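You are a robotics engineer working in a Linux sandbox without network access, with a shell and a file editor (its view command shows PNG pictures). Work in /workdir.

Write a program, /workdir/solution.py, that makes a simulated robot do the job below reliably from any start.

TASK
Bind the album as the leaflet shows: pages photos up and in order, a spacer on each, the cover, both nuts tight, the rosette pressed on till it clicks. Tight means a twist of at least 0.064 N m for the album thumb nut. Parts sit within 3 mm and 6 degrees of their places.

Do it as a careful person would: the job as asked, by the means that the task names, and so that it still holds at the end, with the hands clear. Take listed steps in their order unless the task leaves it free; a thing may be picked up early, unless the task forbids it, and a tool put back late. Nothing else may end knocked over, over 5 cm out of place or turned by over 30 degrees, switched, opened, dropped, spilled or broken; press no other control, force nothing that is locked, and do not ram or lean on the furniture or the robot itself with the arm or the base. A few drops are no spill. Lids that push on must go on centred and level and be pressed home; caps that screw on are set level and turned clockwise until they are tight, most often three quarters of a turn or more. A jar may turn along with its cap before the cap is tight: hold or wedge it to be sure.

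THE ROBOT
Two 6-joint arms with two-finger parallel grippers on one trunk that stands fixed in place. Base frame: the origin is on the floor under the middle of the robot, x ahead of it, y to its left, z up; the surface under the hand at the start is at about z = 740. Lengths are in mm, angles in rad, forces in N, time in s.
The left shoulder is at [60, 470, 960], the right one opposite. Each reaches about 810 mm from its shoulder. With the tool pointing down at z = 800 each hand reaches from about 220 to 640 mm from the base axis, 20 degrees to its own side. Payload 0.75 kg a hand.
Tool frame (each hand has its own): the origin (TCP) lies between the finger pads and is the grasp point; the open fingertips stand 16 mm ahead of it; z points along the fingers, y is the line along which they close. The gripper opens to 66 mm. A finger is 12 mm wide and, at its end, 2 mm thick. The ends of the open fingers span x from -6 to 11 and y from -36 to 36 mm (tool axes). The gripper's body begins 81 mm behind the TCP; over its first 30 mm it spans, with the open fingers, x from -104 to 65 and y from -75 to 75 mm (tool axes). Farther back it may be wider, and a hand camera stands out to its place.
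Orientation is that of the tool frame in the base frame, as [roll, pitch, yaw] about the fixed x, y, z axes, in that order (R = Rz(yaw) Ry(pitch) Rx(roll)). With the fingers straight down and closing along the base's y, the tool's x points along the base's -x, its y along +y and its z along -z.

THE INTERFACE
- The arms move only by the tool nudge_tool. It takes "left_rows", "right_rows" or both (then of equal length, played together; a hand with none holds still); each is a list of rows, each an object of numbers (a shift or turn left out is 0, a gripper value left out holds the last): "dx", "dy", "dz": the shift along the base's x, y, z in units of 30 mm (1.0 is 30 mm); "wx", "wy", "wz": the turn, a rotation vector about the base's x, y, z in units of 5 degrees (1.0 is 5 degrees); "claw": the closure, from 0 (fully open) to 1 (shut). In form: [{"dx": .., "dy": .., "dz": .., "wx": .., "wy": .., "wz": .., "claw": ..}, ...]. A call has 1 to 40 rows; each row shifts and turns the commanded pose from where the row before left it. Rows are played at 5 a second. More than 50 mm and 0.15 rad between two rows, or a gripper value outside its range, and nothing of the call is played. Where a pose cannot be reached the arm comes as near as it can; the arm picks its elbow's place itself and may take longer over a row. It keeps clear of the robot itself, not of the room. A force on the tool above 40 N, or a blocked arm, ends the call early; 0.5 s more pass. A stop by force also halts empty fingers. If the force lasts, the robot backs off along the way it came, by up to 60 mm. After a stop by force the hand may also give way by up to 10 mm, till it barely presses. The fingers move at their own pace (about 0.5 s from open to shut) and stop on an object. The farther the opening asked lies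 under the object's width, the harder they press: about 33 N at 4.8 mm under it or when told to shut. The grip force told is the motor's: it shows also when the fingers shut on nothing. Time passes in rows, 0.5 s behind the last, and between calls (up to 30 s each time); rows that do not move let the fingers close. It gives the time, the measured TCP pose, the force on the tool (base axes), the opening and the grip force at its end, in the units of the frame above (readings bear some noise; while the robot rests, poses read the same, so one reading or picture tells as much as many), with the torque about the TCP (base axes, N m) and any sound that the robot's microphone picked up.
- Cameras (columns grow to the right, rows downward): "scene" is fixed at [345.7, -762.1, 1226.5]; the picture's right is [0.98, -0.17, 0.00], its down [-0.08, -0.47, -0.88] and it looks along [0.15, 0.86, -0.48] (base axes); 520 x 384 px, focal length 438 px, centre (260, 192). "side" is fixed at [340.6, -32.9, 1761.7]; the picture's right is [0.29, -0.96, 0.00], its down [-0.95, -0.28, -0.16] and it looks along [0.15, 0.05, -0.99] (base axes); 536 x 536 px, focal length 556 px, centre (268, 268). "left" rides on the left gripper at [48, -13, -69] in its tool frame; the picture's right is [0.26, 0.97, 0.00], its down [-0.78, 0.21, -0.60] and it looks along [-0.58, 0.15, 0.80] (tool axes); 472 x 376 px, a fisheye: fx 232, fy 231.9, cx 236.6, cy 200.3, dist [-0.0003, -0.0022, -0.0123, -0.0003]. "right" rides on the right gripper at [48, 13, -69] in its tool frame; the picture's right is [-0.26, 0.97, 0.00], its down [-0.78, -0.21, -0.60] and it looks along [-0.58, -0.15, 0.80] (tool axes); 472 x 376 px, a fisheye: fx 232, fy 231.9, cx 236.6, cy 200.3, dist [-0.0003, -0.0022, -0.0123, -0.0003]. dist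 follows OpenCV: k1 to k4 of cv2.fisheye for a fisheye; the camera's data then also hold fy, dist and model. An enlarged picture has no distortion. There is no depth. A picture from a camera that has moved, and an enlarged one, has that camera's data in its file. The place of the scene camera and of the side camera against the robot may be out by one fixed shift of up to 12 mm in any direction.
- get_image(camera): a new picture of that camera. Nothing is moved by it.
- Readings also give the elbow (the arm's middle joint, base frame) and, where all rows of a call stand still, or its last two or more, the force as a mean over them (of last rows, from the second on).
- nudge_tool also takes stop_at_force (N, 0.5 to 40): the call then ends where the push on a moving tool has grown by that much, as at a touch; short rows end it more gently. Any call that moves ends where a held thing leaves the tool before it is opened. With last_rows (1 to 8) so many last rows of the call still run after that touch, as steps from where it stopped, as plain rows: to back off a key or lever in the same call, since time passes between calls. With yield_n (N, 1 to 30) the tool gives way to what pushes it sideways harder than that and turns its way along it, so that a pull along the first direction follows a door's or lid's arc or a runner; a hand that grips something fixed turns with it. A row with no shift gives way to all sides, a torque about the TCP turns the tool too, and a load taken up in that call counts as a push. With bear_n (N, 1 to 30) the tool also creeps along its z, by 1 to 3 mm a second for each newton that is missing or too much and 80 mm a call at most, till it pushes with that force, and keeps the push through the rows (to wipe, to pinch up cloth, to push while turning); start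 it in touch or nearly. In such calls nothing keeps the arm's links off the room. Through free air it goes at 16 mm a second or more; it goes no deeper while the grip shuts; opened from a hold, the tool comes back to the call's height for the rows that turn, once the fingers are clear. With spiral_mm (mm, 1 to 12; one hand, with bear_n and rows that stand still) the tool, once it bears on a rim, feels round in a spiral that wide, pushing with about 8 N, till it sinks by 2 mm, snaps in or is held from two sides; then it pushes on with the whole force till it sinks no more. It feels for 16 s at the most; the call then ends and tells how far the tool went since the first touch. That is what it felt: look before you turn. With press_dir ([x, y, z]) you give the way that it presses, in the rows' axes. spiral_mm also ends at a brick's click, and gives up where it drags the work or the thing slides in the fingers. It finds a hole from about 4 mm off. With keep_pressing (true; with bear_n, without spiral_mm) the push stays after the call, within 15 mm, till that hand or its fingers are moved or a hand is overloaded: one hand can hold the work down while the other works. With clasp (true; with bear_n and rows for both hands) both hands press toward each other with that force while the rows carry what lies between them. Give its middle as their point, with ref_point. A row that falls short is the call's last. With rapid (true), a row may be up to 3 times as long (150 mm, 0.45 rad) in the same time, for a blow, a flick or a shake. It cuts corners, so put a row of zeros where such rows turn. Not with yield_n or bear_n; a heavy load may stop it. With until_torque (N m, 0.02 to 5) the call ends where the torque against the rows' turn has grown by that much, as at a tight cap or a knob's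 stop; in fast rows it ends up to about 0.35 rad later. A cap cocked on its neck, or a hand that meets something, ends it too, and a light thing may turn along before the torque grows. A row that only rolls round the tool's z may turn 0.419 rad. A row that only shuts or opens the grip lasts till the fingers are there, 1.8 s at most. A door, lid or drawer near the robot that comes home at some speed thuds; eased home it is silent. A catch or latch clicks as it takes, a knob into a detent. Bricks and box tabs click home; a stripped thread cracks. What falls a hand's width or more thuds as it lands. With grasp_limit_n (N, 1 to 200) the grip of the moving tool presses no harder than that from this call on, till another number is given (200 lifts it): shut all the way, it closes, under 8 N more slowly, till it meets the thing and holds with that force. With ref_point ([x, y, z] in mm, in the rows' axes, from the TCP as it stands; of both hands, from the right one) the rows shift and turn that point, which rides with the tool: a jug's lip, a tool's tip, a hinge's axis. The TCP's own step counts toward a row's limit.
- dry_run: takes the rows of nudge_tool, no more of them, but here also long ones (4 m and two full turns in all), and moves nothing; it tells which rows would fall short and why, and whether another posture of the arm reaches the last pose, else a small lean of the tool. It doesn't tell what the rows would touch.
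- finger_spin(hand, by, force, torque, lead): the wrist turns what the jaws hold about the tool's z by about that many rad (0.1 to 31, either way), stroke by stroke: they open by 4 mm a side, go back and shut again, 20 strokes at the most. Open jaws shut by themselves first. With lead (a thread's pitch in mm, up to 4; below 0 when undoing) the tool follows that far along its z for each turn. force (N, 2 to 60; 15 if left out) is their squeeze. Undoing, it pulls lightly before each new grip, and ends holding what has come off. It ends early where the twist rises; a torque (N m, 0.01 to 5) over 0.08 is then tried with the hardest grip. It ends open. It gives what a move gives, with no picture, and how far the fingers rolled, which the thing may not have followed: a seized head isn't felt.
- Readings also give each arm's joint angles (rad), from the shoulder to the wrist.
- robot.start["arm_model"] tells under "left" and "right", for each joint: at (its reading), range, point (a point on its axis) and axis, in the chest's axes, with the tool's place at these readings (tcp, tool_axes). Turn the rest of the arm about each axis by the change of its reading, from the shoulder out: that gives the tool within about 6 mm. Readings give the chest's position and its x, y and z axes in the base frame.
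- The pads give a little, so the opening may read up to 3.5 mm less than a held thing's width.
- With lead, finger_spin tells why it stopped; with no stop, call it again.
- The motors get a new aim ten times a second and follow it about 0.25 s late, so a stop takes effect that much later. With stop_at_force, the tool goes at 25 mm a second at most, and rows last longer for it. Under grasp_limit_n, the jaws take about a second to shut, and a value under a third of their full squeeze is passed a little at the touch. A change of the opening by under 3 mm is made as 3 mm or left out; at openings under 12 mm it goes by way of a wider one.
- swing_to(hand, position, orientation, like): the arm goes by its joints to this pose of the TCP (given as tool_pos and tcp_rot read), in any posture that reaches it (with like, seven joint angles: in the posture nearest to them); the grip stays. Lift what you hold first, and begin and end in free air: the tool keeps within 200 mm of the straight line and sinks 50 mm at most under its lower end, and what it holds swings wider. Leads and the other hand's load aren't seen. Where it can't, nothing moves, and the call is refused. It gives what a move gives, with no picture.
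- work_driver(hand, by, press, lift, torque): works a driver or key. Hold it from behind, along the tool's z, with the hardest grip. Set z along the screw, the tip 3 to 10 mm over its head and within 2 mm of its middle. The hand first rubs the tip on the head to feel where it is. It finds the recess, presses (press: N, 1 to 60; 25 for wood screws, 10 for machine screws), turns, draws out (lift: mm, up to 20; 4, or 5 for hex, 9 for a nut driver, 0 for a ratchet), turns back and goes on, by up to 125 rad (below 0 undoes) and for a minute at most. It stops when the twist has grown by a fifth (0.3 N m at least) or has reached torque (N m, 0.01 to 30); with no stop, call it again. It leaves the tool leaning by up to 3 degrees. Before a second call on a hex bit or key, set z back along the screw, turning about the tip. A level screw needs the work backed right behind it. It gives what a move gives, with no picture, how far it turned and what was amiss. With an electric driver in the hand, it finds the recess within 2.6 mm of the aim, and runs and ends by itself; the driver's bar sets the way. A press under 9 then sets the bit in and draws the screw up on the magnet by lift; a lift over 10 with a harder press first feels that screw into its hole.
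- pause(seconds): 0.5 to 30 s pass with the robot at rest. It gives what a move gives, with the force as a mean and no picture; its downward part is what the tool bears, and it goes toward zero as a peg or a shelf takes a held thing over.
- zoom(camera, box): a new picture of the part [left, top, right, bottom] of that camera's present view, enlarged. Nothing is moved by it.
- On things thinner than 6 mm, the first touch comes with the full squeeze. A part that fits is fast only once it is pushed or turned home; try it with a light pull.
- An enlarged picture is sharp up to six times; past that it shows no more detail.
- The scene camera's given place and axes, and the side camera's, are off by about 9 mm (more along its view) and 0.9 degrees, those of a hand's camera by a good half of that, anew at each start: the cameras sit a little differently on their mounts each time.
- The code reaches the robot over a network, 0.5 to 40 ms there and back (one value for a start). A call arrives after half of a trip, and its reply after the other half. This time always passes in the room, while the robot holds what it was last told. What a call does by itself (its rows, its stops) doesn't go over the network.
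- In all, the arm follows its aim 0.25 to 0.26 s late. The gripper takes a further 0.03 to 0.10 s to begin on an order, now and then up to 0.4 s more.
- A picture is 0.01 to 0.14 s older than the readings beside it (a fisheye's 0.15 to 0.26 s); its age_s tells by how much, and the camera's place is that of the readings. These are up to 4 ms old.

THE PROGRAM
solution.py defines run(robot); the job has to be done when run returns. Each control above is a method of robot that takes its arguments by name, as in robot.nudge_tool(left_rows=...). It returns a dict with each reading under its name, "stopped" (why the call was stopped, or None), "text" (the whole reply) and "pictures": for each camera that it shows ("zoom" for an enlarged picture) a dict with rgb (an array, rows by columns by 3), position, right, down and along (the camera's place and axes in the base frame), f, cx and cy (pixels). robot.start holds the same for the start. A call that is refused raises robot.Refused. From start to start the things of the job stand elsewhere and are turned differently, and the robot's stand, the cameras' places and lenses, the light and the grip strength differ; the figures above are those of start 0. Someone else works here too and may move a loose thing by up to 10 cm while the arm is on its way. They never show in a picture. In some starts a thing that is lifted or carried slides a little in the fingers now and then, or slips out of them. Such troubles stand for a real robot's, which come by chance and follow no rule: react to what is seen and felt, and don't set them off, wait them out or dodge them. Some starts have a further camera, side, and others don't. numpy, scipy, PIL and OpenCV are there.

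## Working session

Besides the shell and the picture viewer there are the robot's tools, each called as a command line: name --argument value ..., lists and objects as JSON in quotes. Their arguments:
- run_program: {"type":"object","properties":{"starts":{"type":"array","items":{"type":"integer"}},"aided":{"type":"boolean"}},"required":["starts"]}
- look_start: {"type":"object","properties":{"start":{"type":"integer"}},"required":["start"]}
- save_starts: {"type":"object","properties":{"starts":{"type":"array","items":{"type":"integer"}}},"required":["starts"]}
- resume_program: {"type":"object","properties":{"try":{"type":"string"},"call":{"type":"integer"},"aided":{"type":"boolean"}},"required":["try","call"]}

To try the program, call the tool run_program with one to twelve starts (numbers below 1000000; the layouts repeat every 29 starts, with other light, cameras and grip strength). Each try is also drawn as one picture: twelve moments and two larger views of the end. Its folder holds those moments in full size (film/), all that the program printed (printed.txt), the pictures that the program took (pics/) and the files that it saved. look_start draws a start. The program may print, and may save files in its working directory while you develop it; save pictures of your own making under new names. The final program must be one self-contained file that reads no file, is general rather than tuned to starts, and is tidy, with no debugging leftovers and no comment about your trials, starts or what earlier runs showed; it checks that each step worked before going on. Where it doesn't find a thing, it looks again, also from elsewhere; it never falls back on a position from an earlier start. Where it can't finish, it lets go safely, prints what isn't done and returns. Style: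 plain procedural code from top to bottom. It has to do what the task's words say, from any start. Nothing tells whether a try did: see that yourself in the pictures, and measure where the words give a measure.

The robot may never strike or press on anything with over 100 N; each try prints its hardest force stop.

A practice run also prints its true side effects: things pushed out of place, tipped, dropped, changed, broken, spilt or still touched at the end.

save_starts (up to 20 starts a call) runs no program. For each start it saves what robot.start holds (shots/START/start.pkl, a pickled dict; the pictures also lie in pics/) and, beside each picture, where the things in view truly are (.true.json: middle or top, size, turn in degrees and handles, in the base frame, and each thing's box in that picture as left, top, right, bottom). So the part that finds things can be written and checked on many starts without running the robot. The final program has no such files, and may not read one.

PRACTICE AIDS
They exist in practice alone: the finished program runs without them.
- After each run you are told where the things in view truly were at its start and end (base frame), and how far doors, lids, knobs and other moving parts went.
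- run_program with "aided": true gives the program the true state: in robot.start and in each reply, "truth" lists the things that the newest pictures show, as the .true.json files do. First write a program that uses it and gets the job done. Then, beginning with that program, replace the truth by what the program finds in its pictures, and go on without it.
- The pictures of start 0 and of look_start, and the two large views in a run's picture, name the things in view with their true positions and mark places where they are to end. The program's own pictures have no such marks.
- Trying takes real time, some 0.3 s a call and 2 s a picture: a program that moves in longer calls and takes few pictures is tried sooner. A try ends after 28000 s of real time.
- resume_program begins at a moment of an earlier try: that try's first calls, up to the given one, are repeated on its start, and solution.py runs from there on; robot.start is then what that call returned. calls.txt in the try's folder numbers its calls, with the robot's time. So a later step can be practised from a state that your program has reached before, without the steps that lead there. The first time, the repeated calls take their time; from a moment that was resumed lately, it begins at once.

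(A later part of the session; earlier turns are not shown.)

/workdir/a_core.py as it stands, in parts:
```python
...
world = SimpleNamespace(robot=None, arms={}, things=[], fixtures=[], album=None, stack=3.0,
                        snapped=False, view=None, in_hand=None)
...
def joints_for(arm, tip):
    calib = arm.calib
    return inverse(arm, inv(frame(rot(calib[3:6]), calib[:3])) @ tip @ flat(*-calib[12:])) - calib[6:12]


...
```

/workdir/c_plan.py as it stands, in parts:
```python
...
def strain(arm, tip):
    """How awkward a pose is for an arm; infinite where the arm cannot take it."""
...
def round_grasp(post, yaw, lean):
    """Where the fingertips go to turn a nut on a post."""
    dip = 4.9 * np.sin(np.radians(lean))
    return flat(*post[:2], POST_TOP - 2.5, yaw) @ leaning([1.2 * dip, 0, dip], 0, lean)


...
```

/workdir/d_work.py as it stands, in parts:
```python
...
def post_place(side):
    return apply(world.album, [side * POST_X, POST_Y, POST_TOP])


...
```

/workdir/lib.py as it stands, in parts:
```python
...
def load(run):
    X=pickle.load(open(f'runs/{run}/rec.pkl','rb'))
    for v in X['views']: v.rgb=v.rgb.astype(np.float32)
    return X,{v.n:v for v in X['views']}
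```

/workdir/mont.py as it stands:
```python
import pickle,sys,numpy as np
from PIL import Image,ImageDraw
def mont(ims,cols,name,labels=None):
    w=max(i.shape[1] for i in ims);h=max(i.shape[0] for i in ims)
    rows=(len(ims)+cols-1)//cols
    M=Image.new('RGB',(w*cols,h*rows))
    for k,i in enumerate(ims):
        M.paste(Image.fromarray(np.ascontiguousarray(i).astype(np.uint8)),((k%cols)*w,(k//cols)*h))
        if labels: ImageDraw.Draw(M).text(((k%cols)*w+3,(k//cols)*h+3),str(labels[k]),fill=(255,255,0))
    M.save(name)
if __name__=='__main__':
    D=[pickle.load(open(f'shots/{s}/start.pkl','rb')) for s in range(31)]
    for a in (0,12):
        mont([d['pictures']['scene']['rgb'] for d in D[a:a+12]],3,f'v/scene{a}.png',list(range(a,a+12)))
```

```bash
cd /workdir && cat > t85.py <<'E'
from lib import *
exec(open('/workdir/d_work.py').read())
for d in (0,23,8,13,5):
    S=pickle.load(open('runs/037_start%d/states.pkl'%d,'rb')); vars(world).update(pickle.loads(S[sorted(S)[11]]))
    for side in (1,-1):
        for h,arm in world.arms.items():
            out=[]
            for lean in (18,25,31,36,39,42,44):
                yaws=np.radians(np.arange(141,-142,-3)); Q=np.array([joints_for(arm,round_grasp(post_place(side),y,lean)) for y in yaws])
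                st=np.array([strain(arm,round_grasp(post_place(side),y,lean)) for y in yaws])
                r=[]
                for lim in (1.195,1.16,1.12):
                    ok=(st<4.6)&(Q[:,1]<lim); lab,n=ndimage.label(ok); r.append(3*(max(np.bincount(lab)[1:],default=1)-1))
                out.append('%d:%s'%(lean,r))
            print(d,side,h[0],' '.join(out))
E
python3 t85.py
```

```text
0 1 r 18:[0, 0, 0] 25:[0, 0, 0] 31:[0, 0, 0] 36:[0, 0, 0] 39:[0, 0, 0] 42:[np.int64(6), np.int64(0), 0] 44:[np.int64(12), np.int64(9), 0]
0 1 l 18:[np.int64(51), np.int64(48), np.int64(45)] 25:[np.int64(60), np.int64(57), np.int64(54)] 31:[np.int64(60), np.int64(60), np.int64(57)] 36:[np.int64(66), np.int64(63), np.int64(60)] 39:[np.int64(66), np.int64(63), np.int64(60)] 42:[np.int64(63), np.int64(63), np.int64(60)] 44:[np.int64(63), np.int64(63), np.int64(60)]
0 -1 r 18:[0, 0, 0] 25:[np.int64(15), np.int64(12), np.int64(3)] 31:[np.int64(33), np.int64(30), np.int64(27)] 36:[np.int64(39), np.int64(36), np.int64(33)] 39:[np.int64(39), np.int64(39), np.int64(36)] 42:[np.int64(42), np.int64(39), np.int64(36)] 44:[np.int64(42), np.int64(42), np.int64(39)]
0 -1 l 18:[np.int64(105), np.int64(102), np.int64(99)] 25:[np.int64(99), np.int64(96), np.int64(93)] 31:[np.int64(93), np.int64(90), np.int64(87)] 36:[np.int64(93), np.int64(90), np.int64(87)] 39:[np.int64(87), np.int64(87), np.int64(84)] 42:[np.int64(84), np.int64(81), np.int64(78)] 44:[np.int64(81), np.int64(81), np.int64(78)]
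23 1 r 18:[0, 0, 0] 25:[np.int64(12), np.int64(6), 0] 31:[np.int64(27), np.int64(24), np.int64(21)] 36:[np.int64(36), np.int64(33), np.int64(30)] 39:[np.int64(39), np.int64(36), np.int64(33)] 42:[np.int64(42), np.int64(39), np.int64(36)] 44:[np.int64(42), np.int64(39), np.int64(36)]
23 1 l 18:[np.int64(21), np.int64(18), np.int64(9)] 25:[np.int64(39), np.int64(36), np.int64(33)] 31:[np.int64(48), np.int64(45), np.int64(42)] 36:[np.int64(51), np.int64(48), np.int64(45)] 39:[np.int64(51), np.int64(51), np.int64(48)] 42:[np.int64(51), np.int64(51), np.int64(48)] 44:[np.int64(54), np.int64(54), np.int64(51)]
23 -1 r 18:[np.int64(54), np.int64(51), np.int64(45)] 25:[np.int64(60), np.int64(57), np.int64(54)] 31:[np.int64(60), np.int64(60), np.int64(57)] 36:[np.int64(63), np.int64(63), np.int64(60)] 39:[np.int64(63), np.int64(63), np.int64(60)] 42:[np.int64(63), np.int64(63), np.int64(60)] 44:[np.int64(60), np.int64(60), np.int64(57)]
23 -1 l 18:[np.int64(78), np.int64(78), np.int64(72)] 25:[np.int64(78), np.int64(75), np.int64(72)] 31:[np.int64(78), np.int64(78), np.int64(75)] 36:[np.int64(78), np.int64(75), np.int64(72)] 39:[np.int64(75), np.int64(75), np.int64(72)] 42:[np.int64(69), np.int64(69), np.int64(66)] 44:[np.int64(69), np.int64(66), np.int64(63)]
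8 1 r 18:[0, 0, 0] 25:[0, 0, 0] 31:[0, 0, 0] 36:[0, 0, 0] 39:[0, 0, 0] 42:[0, 0, 0] 44:[0, 0, 0]
8 1 l 18:[np.int64(78), np.int64(75), np.int64(72)] 25:[np.int64(78), np.int64(75), np.int64(72)] 31:[np.int64(78), np.int64(75), np.int64(72)] 36:[np.int64(78), np.int64(75), np.int64(72)] 39:[np.int64(78), np.int64(75), np.int64(72)] 42:[np.int64(72), np.int64(72), np.int64(69)] 44:[np.int64(69), np.int64(69), np.int64(66)]
8 -1 r 18:[0, 0, 0] 25:[0, 0, 0] 31:[0, 0, 0] 36:[np.int64(9), np.int64(3), 0] 39:[np.int64(18), np.int64(15), np.int64(9)] 42:[np.int64(24), np.int64(21), np.int64(15)] 44:[np.int64(24), np.int64(21), np.int64(18)]
8 -1 l 18:[np.int64(153), np.int64(144), np.int64(135)] 25:[np.int64(120), np.int64(117), np.int64(114)] 31:[np.int64(114), np.int64(111), np.int64(108)] 36:[np.int64(108), np.int64(108), np.int64(105)] 39:[np.int64(99), np.int64(99), np.int64(96)] 42:[np.int64(99), np.int64(99), np.int64(96)] 44:[np.int64(102), np.int64(99), np.int64(96)]
13 1 r 18:[np.int64(27), np.int64(24), np.int64(15)] 25:[np.int64(42), np.int64(39), np.int64(36)] 31:[np.int64(48), np.int64(45), np.int64(42)] 36:[np.int64(54), np.int64(51), np.int64(48)] 39:[np.int64(54), np.int64(51), np.int64(48)] 42:[np.int64(54), np.int64(51), np.int64(48)] 44:[np.int64(54), np.int64(54), np.int64(51)]
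13 1 l 18:[0, 0, 0] 25:[0, 0, 0] 31:[np.int64(21), np.int64(18), np.int64(12)] 36:[np.int64(27), np.int64(27), np.int64(21)] 39:[np.int64(33), np.int64(33), np.int64(27)] 42:[np.int64(36), np.int64(33), np.int64(30)] 44:[np.int64(36), np.int64(36), np.int64(33)]
13 -1 r 18:[np.int64(78), np.int64(78), np.int64(72)] 25:[np.int64(81), np.int64(78), np.int64(75)] 31:[np.int64(78), np.int64(75), np.int64(72)] 36:[np.int64(78), np.int64(78), np.int64(75)] 39:[np.int64(78), np.int64(78), np.int64(75)] 42:[np.int64(72), np.int64(69), np.int64(66)] 44:[np.int64(72), np.int64(69), np.int64(66)]
13 -1 l 18:[np.int64(42), np.int64(39), np.int64(33)] 25:[np.int64(54), np.int64(51), np.int64(48)] 31:[np.int64(57), np.int64(54), np.int64(51)] 36:[np.int64(57), np.int64(57), np.int64(54)] 39:[np.int64(60), np.int64(60), np.int64(57)] 42:[np.int64(60), np.int64(60), np.int64(57)] 44:[np.int64(60), np.int64(60), np.int64(57)]
5 1 r 18:[0, 0, 0] 25:[0, 0, 0] 31:[0, 0, 0] 36:[0, 0, 0] 39:[np.int64(9), np.int64(3), 0] 42:[np.int64(15), np.int64(12), np.int64(0)] 44:[np.int64(18), np.int64(15), np.int64(9)]
5 1 l 18:[0, 0, 0] 25:[0, 0, 0] 31:[np.int64(18), np.int64(12), np.int64(3)] 36:[np.int64(27), np.int64(24), np.int64(18)] 39:[np.int64(30), np.int64(27), np.int64(24)] 42:[np.int64(36), np.int64(33), np.int64(27)] 44:[np.int64(36), np.int64(33), np.int64(30)]
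5 -1 r 18:[0, 0, 0] 25:[np.int64(33), np.int64(30), np.int64(24)] 31:[np.int64(42), np.int64(39), np.int64(36)] 36:[np.int64(45), np.int64(42), np.int64(39)] 39:[np.int64(48), np.int64(45), np.int64(42)] 42:[np.int64(48), np.int64(48), np.int64(45)] 44:[np.int64(51), np.int64(48), np.int64(45)]
5 -1 l 18:[np.int64(45), np.int64(42), np.int64(39)] 25:[np.int64(54), np.int64(51), np.int64(48)] 31:[np.int64(60), np.int64(57), np.int64(54)] 36:[np.int64(60), np.int64(57), np.int64(54)] 39:[np.int64(60), np.int64(60), np.int64(57)] 42:[np.int64(63), np.int64(60), np.int64(57)] 44:[np.int64(63), np.int64(60), np.int64(57)]
```

```bash
cd /workdir && cat t77.py; echo ------; cat t78.py; ls ds; cat t70.py
```

```text
from lib import *
def ring_share(view, kind, pose, radii, on_board, colour):
    points = np.array([circle(0, 0, kind.thick, r, 32)[0] for r in radii])
    rgb = sample(view.soft, view.picture, view.board @ pose, points)
    shown = np.isfinite(rgb[..., 0])
    return ((likeness(rgb, colour, on_board) > 0.3) & shown).sum() / (shown.sum() + 1), shown.mean()
out=[]
for run in sys.argv[1:]:
    for v in pickle.load(open('ds/%s.pkl'%run,'rb')):
        if v.tip[2,3]<80 and v.n%2: continue
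        v.rgb=v.rgb.astype(np.float32); v.soft=cv2.GaussianBlur(v.rgb,(5,5),1)
        eye=inv(v.board)[:3,3]
        for name in ('nut','rosette'):
            kind=KINDS[name]; R=kind.half[0]; colour=kind.zones[0][0]
            for h in (0,32):
                found=search(v,kind,flat(*eye[:2],h),330)
                for score,pose in found:
                    pose,q=refine(v,kind,[pose],3,.03)[0]
                    top=apply(pose,kind.thick*UP); ray=top-eye
                    d=min([np.linalg.norm(np.cross(p+[0,0,kind.thick-6]-eye,ray))/np.linalg.norm(ray) for n,p,t in v.truth if n==name]+[99])
                    tl=[t for n,p,t in v.truth if n==name and np.linalg.norm(np.cross(p+[0,0,kind.thick-6]-eye,ray))/np.linalg.norm(ray)==d]
                    zt=[p[2] for n,p,t in v.truth if n==name and np.linalg.norm(np.cross(p+[0,0,kind.thick-6]-eye,ray))/np.linalg.norm(ray)==d]
                    ob=np.bool_((abs(pose[:2,3])<BOARD_HALF-12).all())
                    i,si=ring_share(v,kind,pose,R*np.array([.45,.6,.75]),np.True_,colour)
                    o,so=ring_share(v,kind,pose,R+np.array([4,6]),ob,colour)
                    c,_=ring_share(v,kind,pose,[1,2],np.True_,colour)
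                    out.append(dict(run=run,n=v.n,name=name,h=h,score=score,q=q,d=d,tilt=tl[0] if tl else -1,zt=zt[0] if zt else -99,i=i,o=o,c=c,si=si,so=so,dist=np.linalg.norm(ray),p=pose[:3,3],img=rect(v,pose@flat(0,0,kind.thick),26,26,.8)))
    print(run,len(out),flush=True)
pickle.dump(out,open('ds/feat_%s.pkl'%sys.argv[1],'wb'))
------
from lib import *
F=pickle.load(open('ds/feat_start3.pkl','rb'))+pickle.load(open('ds/feat_start27.pkl','rb'))
for name in ('nut','rosette'):
    P=[f for f in F if f['name']==name and f['d']<4 and abs(f['zt']-6-f['h'])<12]
    N=[f for f in F if f['name']==name and f['d']>14]
    print(name,len(P),len(N))
    for lo,hi in((0,170),(170,300),(300,999)):
      for tag,S in(('pos',P),('neg',N)):
        S=[f for f in S if lo<f['dist']<=hi and f['q']>.8 and f['si']>.5]
        if S: print(lo,tag,len(S),' '.join('%s %s'%(k,np.percentile([f[k] for f in S],[1,10,50,90,99])) for k in('score','i','o','c')))
    ok=lambda f:f['q']>.8 and f['i']>.8 and f['o']<.3 and f['si']>.5
    A=[f for f in N if ok(f)]; B=[f for f in P if not ok(f) and f['dist']<300]
    print('false',len(A),'missed',len(B))
    rng=np.random.default_rng(0)
    A=[A[i] for i in rng.permutation(len(A))[:60]];B=[B[i] for i in rng.permutation(len(B))[:60]]
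    ims=[cv2.resize(f['img'],(98,98)) for f in A]+[np.zeros((98,98,3),np.uint8)]*(-len(A)%20)+[cv2.resize(f['img'],(98,98)) for f in B]
    lab=['%d %.1f %.1f'%(f['dist'],f['i'],f['o']) for f in A]+['']*(-len(A)%20)+['%.1f %.1f %.1f'%(f['q'],f['i'],f['o']) for f in B]
    mont(ims,20,'v/%s.png'%name,lab)
a,b=cv2.imread('v/nut.png'),cv2.imread('v/rosette.png'); cv2.imwrite('v/a.png',np.vstack([a,np.full((20,a.shape[1],3),255,np.uint8),b]))
feat_start27.pkl
feat_start3.pkl
start0.pkl
start13.pkl
start23.pkl
start27.pkl
start3.pkl
start5.pkl
start6.pkl
start8.pkl
start9.pkl
import tplan
from tplan import *
G=tplan.__dict__
REC=[(0,0,{})]
S=SimpleNamespace(rows=0,calls=0)
def play(arm,aims,openings,**kw):
    assert len(aims)==len(openings),(len(aims),len(openings))
    arm.aim=aims[-1]; arm.q=aims[-1]+hang(arm,aims[-1])[0]; S.rows+=len(aims); S.calls+=1
    o=[x for x in openings if x is not None]
    if o: arm.opening=max(o[-1],17 if o[-1]<12 else 0)
    if kw.get('x') is None and sys._getframe(1).f_code.co_name=='press': world.snapped=True
    return {'stopped':None,arm.name+'_torque':[0,0,0.0],arm.name+'_force':[0,0,0],'clock':0}
def swing(arm,q): arm.aim=q;arm.q=q+hang(arm,q)[0];arm.sure=True
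def grip(arm,o,limit=200): arm.opening=o if o>0 else 2*CUR.kind.half[1]-1
def look(arm): return SimpleNamespace(tip=tip_pose(arm))
def measure_hold(arm,t): return True
def sight(v,t): return True
def find_brass(v,p): return p,0.9
def refine(view,kind,g,*a):
    j=sys._getframe(2).f_locals['job']
    return [(flat(*j.post[:2],max(36-0.8*j.turns,31)),1)]
import lib
for g in (G,lib.__dict__): g.update(REC=REC,play=play,swing=swing,grip=grip,look=look,measure_hold=measure_hold,sight=sight,find_brass=find_brass,refine=refine,nut_truth=lambda r:'')
setup(int(sys.argv[1]))
for a in world.arms.values(): swing(a,joints_for(a,base_pose(a)@leaning([320,a.side*290,856],0,5)));a.opening=66;a.seen_at=a.q
for t in world.things[1:12]: bind(t)
for t,side in zip(world.things[12:14],(1,-1)):
    CUR=t; screw_on(t,side); print('ROWS',S)
CUR=world.things[14]; press_on(CUR); withdraw()
```

```bash
cd /workdir && python3 t78.py; grep -n "" runs/037_start3/printed.txt | cut -c1-170 | head -60
```

```text
nut 525 2406
0 pos 261 score [0.34 0.57 0.83 0.92 0.98] i [0.86 0.89 0.99 0.99 0.99] o [0.   0.   0.   0.   0.04] c [0.95 0.98 0.98 0.98 0.98]
0 neg 259 score [0.3  0.32 0.39 0.51 0.6 ] i [0.28 0.37 0.6  0.87 0.97] o [0.   0.   0.14 0.31 0.5 ] c [0.   0.14 0.86 0.98 0.98]
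170 pos 156 score [0.32 0.38 0.75 0.94 0.99] i [0.5  0.65 0.92 0.99 0.99] o [0.   0.   0.   0.   0.11] c [0.54 0.98 0.98 0.98 0.98]
170 neg 781 score [0.3  0.33 0.41 0.52 0.64] i [0.33 0.4  0.52 0.74 0.97] o [0.   0.   0.06 0.18 0.37] c [0.   0.4  0.86 0.98 0.98]
300 pos 76 score [0.33 0.44 0.69 0.9  0.94] i [0.54 0.77 0.93 0.99 0.99] o [0.   0.   0.   0.05 0.2 ] c [0.98 0.98 0.98 0.98 0.98]
300 neg 295 score [0.3  0.32 0.41 0.54 0.63] i [0.32 0.4  0.54 0.73 0.94] o [0.   0.   0.08 0.19 0.34] c [0.1  0.49 0.98 0.98 0.98]
false 80 missed 78
rosette 65 3611
0 pos 8 score [0.33 0.39 0.66 0.72 0.73] i [0.65 0.66 0.81 0.91 0.93] o [0.   0.   0.   0.13 0.15] c [0. 0. 0. 0. 0.]
0 neg 531 score [0.3  0.32 0.39 0.54 0.59] i [0.38 0.55 0.72 0.93 0.99] o [0.   0.03 0.16 0.31 0.45] c [0.36 0.77 0.98 0.98 0.98]
170 pos 21 score [0.35 0.45 0.6  0.66 0.7 ] i [0.66 0.69 0.77 0.84 0.92] o [0.   0.   0.   0.03 0.06] c [0.   0.   0.   0.98 0.98]
170 neg 1276 score [0.3  0.34 0.46 0.56 0.59] i [0.51 0.67 0.84 0.97 0.99] o [0.   0.14 0.18 0.35 0.42] c [0.68 0.98 0.98 0.98 0.98]
300 pos 35 score [0.31 0.34 0.48 0.58 0.65] i [0.42 0.53 0.71 0.8  0.91] o [0.   0.   0.   0.09 0.09] c [0.   0.   0.06 0.98 0.98]
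300 neg 332 score [0.31 0.34 0.46 0.56 0.6 ] i [0.43 0.67 0.82 0.94 0.98] o [0.   0.14 0.18 0.31 0.37] c [0.98 0.98 0.98 0.98 0.98]
false 882 missed 21
1:mount right [-5.93  2.67  9.71 -0.   -0.01  0.01] 81 92 0.06791239280570954
2:board right 575 0.16508064193170924 [-552.23    4.17 -746.4     0.      0.     -0.04   -0.      0.     -0.     -0.     -0.      0.      0.97   -0.     14.55]
3:  locate right 412 0.85 0.18 [ 1.7  4.8 -0.2 -7.4  6.5 -0.2]
4:rim [2.04 3.39 6.26]
5:mount left [ 5.28 -3.84 -6.74  0.    0.01  0.  ] 92 92 0.08560375160348759
6:board left 646 0.21325809345451793 [-554.44   -7.44 -745.78    0.     -0.      0.02    0.     -0.01   -0.     -0.01    0.     -0.      1.01    0.     14.46]
7:  locate left 407 0.84 0.19 [-1.3 -2.7 -3.5  7.4 -7.6  0.5]
8:rim [1.47 3.73 7.55]
9:  locate left 226 0.82 0.19 [ 6.1  2.5  0.6 -5.9 -2.9 -1.6]
10:  found red page False 0.98 [ 71.8 245.5   8.1] [ 71.8 245.5   8.1] [-0.  2.] T [ 75 245   9] y0 t0 |
11:  found cream page False 1.0 [-81.7 157.   10.9] [-81.7 157.   10.9] [-0.  2.] T [-80 155   9] y0 t0 |
12:  found green page False 1.0 [-81.4 334.4   9.9] [-81.4 334.4   9.9] [-0.  0.] T [-80 335   9] y0 t0 |
13:  found pink page False 1.0 [ 71.3 156.4  10.1] [ 71.3 156.4  10.1] [-0.  2.] T [ 75 155   9] y0 t0 |
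14:  found blue page False 1.0 [-82.2 245.8  11.7] [-82.2 245.8  11.7] [-0.  1.] T [-80 245   9] y0 t0 |
15:  found back cover False 0.95 [-54.4   0.3   0.7] [-54.4   0.3   0. ] [0. 2.] T [-55   0  19] y0 t0 |
16:  found spacer False 0.98 [ -80.4 -197.5    7.8] [ -80.4 -197.5    7.8] [-0.  2.] 
17:  found spacer False 0.99 [ -78.6 -149.7    7.2] [ -78.6 -149.7    7.2] [-1.  2.] 
18:  found spacer False 0.98 [ -80.3 -245.3    7.7] [ -80.3 -245.3    7.7] [0. 3.] 
19:  found spacer False 0.98 [ -80.3 -294.6    6.7] [ -80.3 -294.6    6.7] [0. 3.] 
20:  found spacer False 1.0 [ -80.4 -342.8    6.9] [ -80.4 -342.8    6.9] [0. 3.] 
21:  found rosette False 0.98 [  29.1 -139.8   -0.2] [  28.9 -139.7    0. ] [-0.  1.] T [ 138 -246    6] y118 t0 |
22:  found front cover False 1.0 [  75.4 -154.2    5.5] [  75.4 -154.2    5.5] [-1.  0.] T [  75 -155   11] y0 t0 |
23:  found nut False 1.0 [  37.2 -347.1    0.5] [  37.8 -347.2    0. ] [0. 0.] T [  38 -347    6] y214 t0 | T [-228 -427    0] y-74 t0 |
24:  found nut False 1.0 [-120.8  -27.2   -0.3] [-120.9  -27.     0. ] [0. 0.] T [  38 -347    6] y214 t0 | T [-228 -427    0] y-74 t0 |
25:  sight back cover 0.99 [-0.6 -0.2 -0.9  9.7 -5.6 -4.7]
26:CHECKPOINT prepare call 53 real 113
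27:  plan red page 0.5 left [36, -12, 0, 5.5] -0.0 None hind 0.0
28:  sight red page 0.95 [  3.4  -0.2  -0.6 -10.6  12.4   1.7]
29:  pick red page [-0.8  0.9 -0.   0.7  6.3  3.7] [-1.5  1.4 -0.6  2.6 10.2  4.9] 55.1
30:  INJECTED DROP red page stack 3.0 [22. 24. 54.]
31:  LOOK FOR red page [-43.  25.  53.]
32:  found red page True 0.91 [-23.5  28.3   8.5] [-23.5  28.3   8.5] [4. 4.] T [-38  25  30] y1 t25 |
33:  posts 0.28 0.86 [[38.4, 18.8], [-40.0, 20.2]]
34:  NOT SEEN [(np.float64(0.79), array([4.2, 0.7])), (np.float64(0.64), array([39.8,  3.7]))]
35:  plan red page 0.7 left [36, -12, 0, 5.5] 4.0 None hind 0.0
36:  sight red page 0.68 [-10.4  -1.1  -0.7  -6.    4.3  15.4]
37:  sight red page 0.67 [-10.5  -1.1  -0.7  -5.6   3.3  15.4]
38:  sight red page 0.62 [-8.2 -1.4  5.5 19.  -7.4 12.2]
39:  sight red page 0.61 [ -8.5  -0.7  -3.4 -21.   17.2  15.7]
40:  LOOK FOR red page [-35.  28.  32.]
41:  found red page True 0.92 [-29.6  26.9  19.2] [-29.6  26.9  19.2] [4. 4.] T [-38  25  30] y1 t25 |
42:  plan red page 0.8 left [36, -12, 0, 5.5] 4.0 None hind 0.0
43:  sight red page 0.73 [  8.3   1.3   0.3 -36.5 -35.2  30.3]
44:  sight red page 0.73 [  8.3   1.3   0.3 -36.5 -35.2  30.3]
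45:  sight red page 0.73 [  8.2   1.4   0.2 -47.2 -38.3  29.2]
46:  sight red page 0.7 [ -0.1  -0.3   4.2 -17.  -19.1  35.7]
47:  sight red page 0.7 [ -2.2   0.5  -1.9  55.7 -10.   38.2]
48:  sight red page 0.7 [ -3.5   0.8  -5.7 -11.8 -21.2  35. ]
49:  LOOK FOR red page [-42.  24.  50.]
50:  found red page True 0.94 [-28.2  27.3  19.5] [-28.2  27.3  19.5] [5. 6.] T [-38  25  30] y1 t25 |
51:  plan red page 1.0 right [36, -12, 0, 5.5] 5.0 None hind 0.0
52:  SHOVE 3.8 left 0 [-24.3 -15.5  14.4] [-28.3  29.4  14.4] -30.0
53:  sight red page 0.95 [  -5.1   -2.7    1.7  -34.3 -158.4  -39.4]
54:  plan red page 0.6 left [36, -12, 0, 5.5] 3.0 None hind 0.0
55:  sight red page 0.81 [  11.3    3.3    0.4 -104.2  -14.3    9.3]
56:  sight red page 0.77 [ 11.    3.1   0.5 -61.9 -15.9  20.2]
57:  sight red page 0.73 [ 11.4   3.1   1.6 -89.5  13.7  20.6]
58:  sight red page 0.69 [ -0.8   0.9   6.6 -54.4 -10.9  22.5]
59:  sight red page 0.68 [ -1.2   2.   -0.5 -73.5 -18.8  18.6]
60:  sight red page 0.69 [ -1.8   2.5  -6.  -54.9  42.2  35.1]
```

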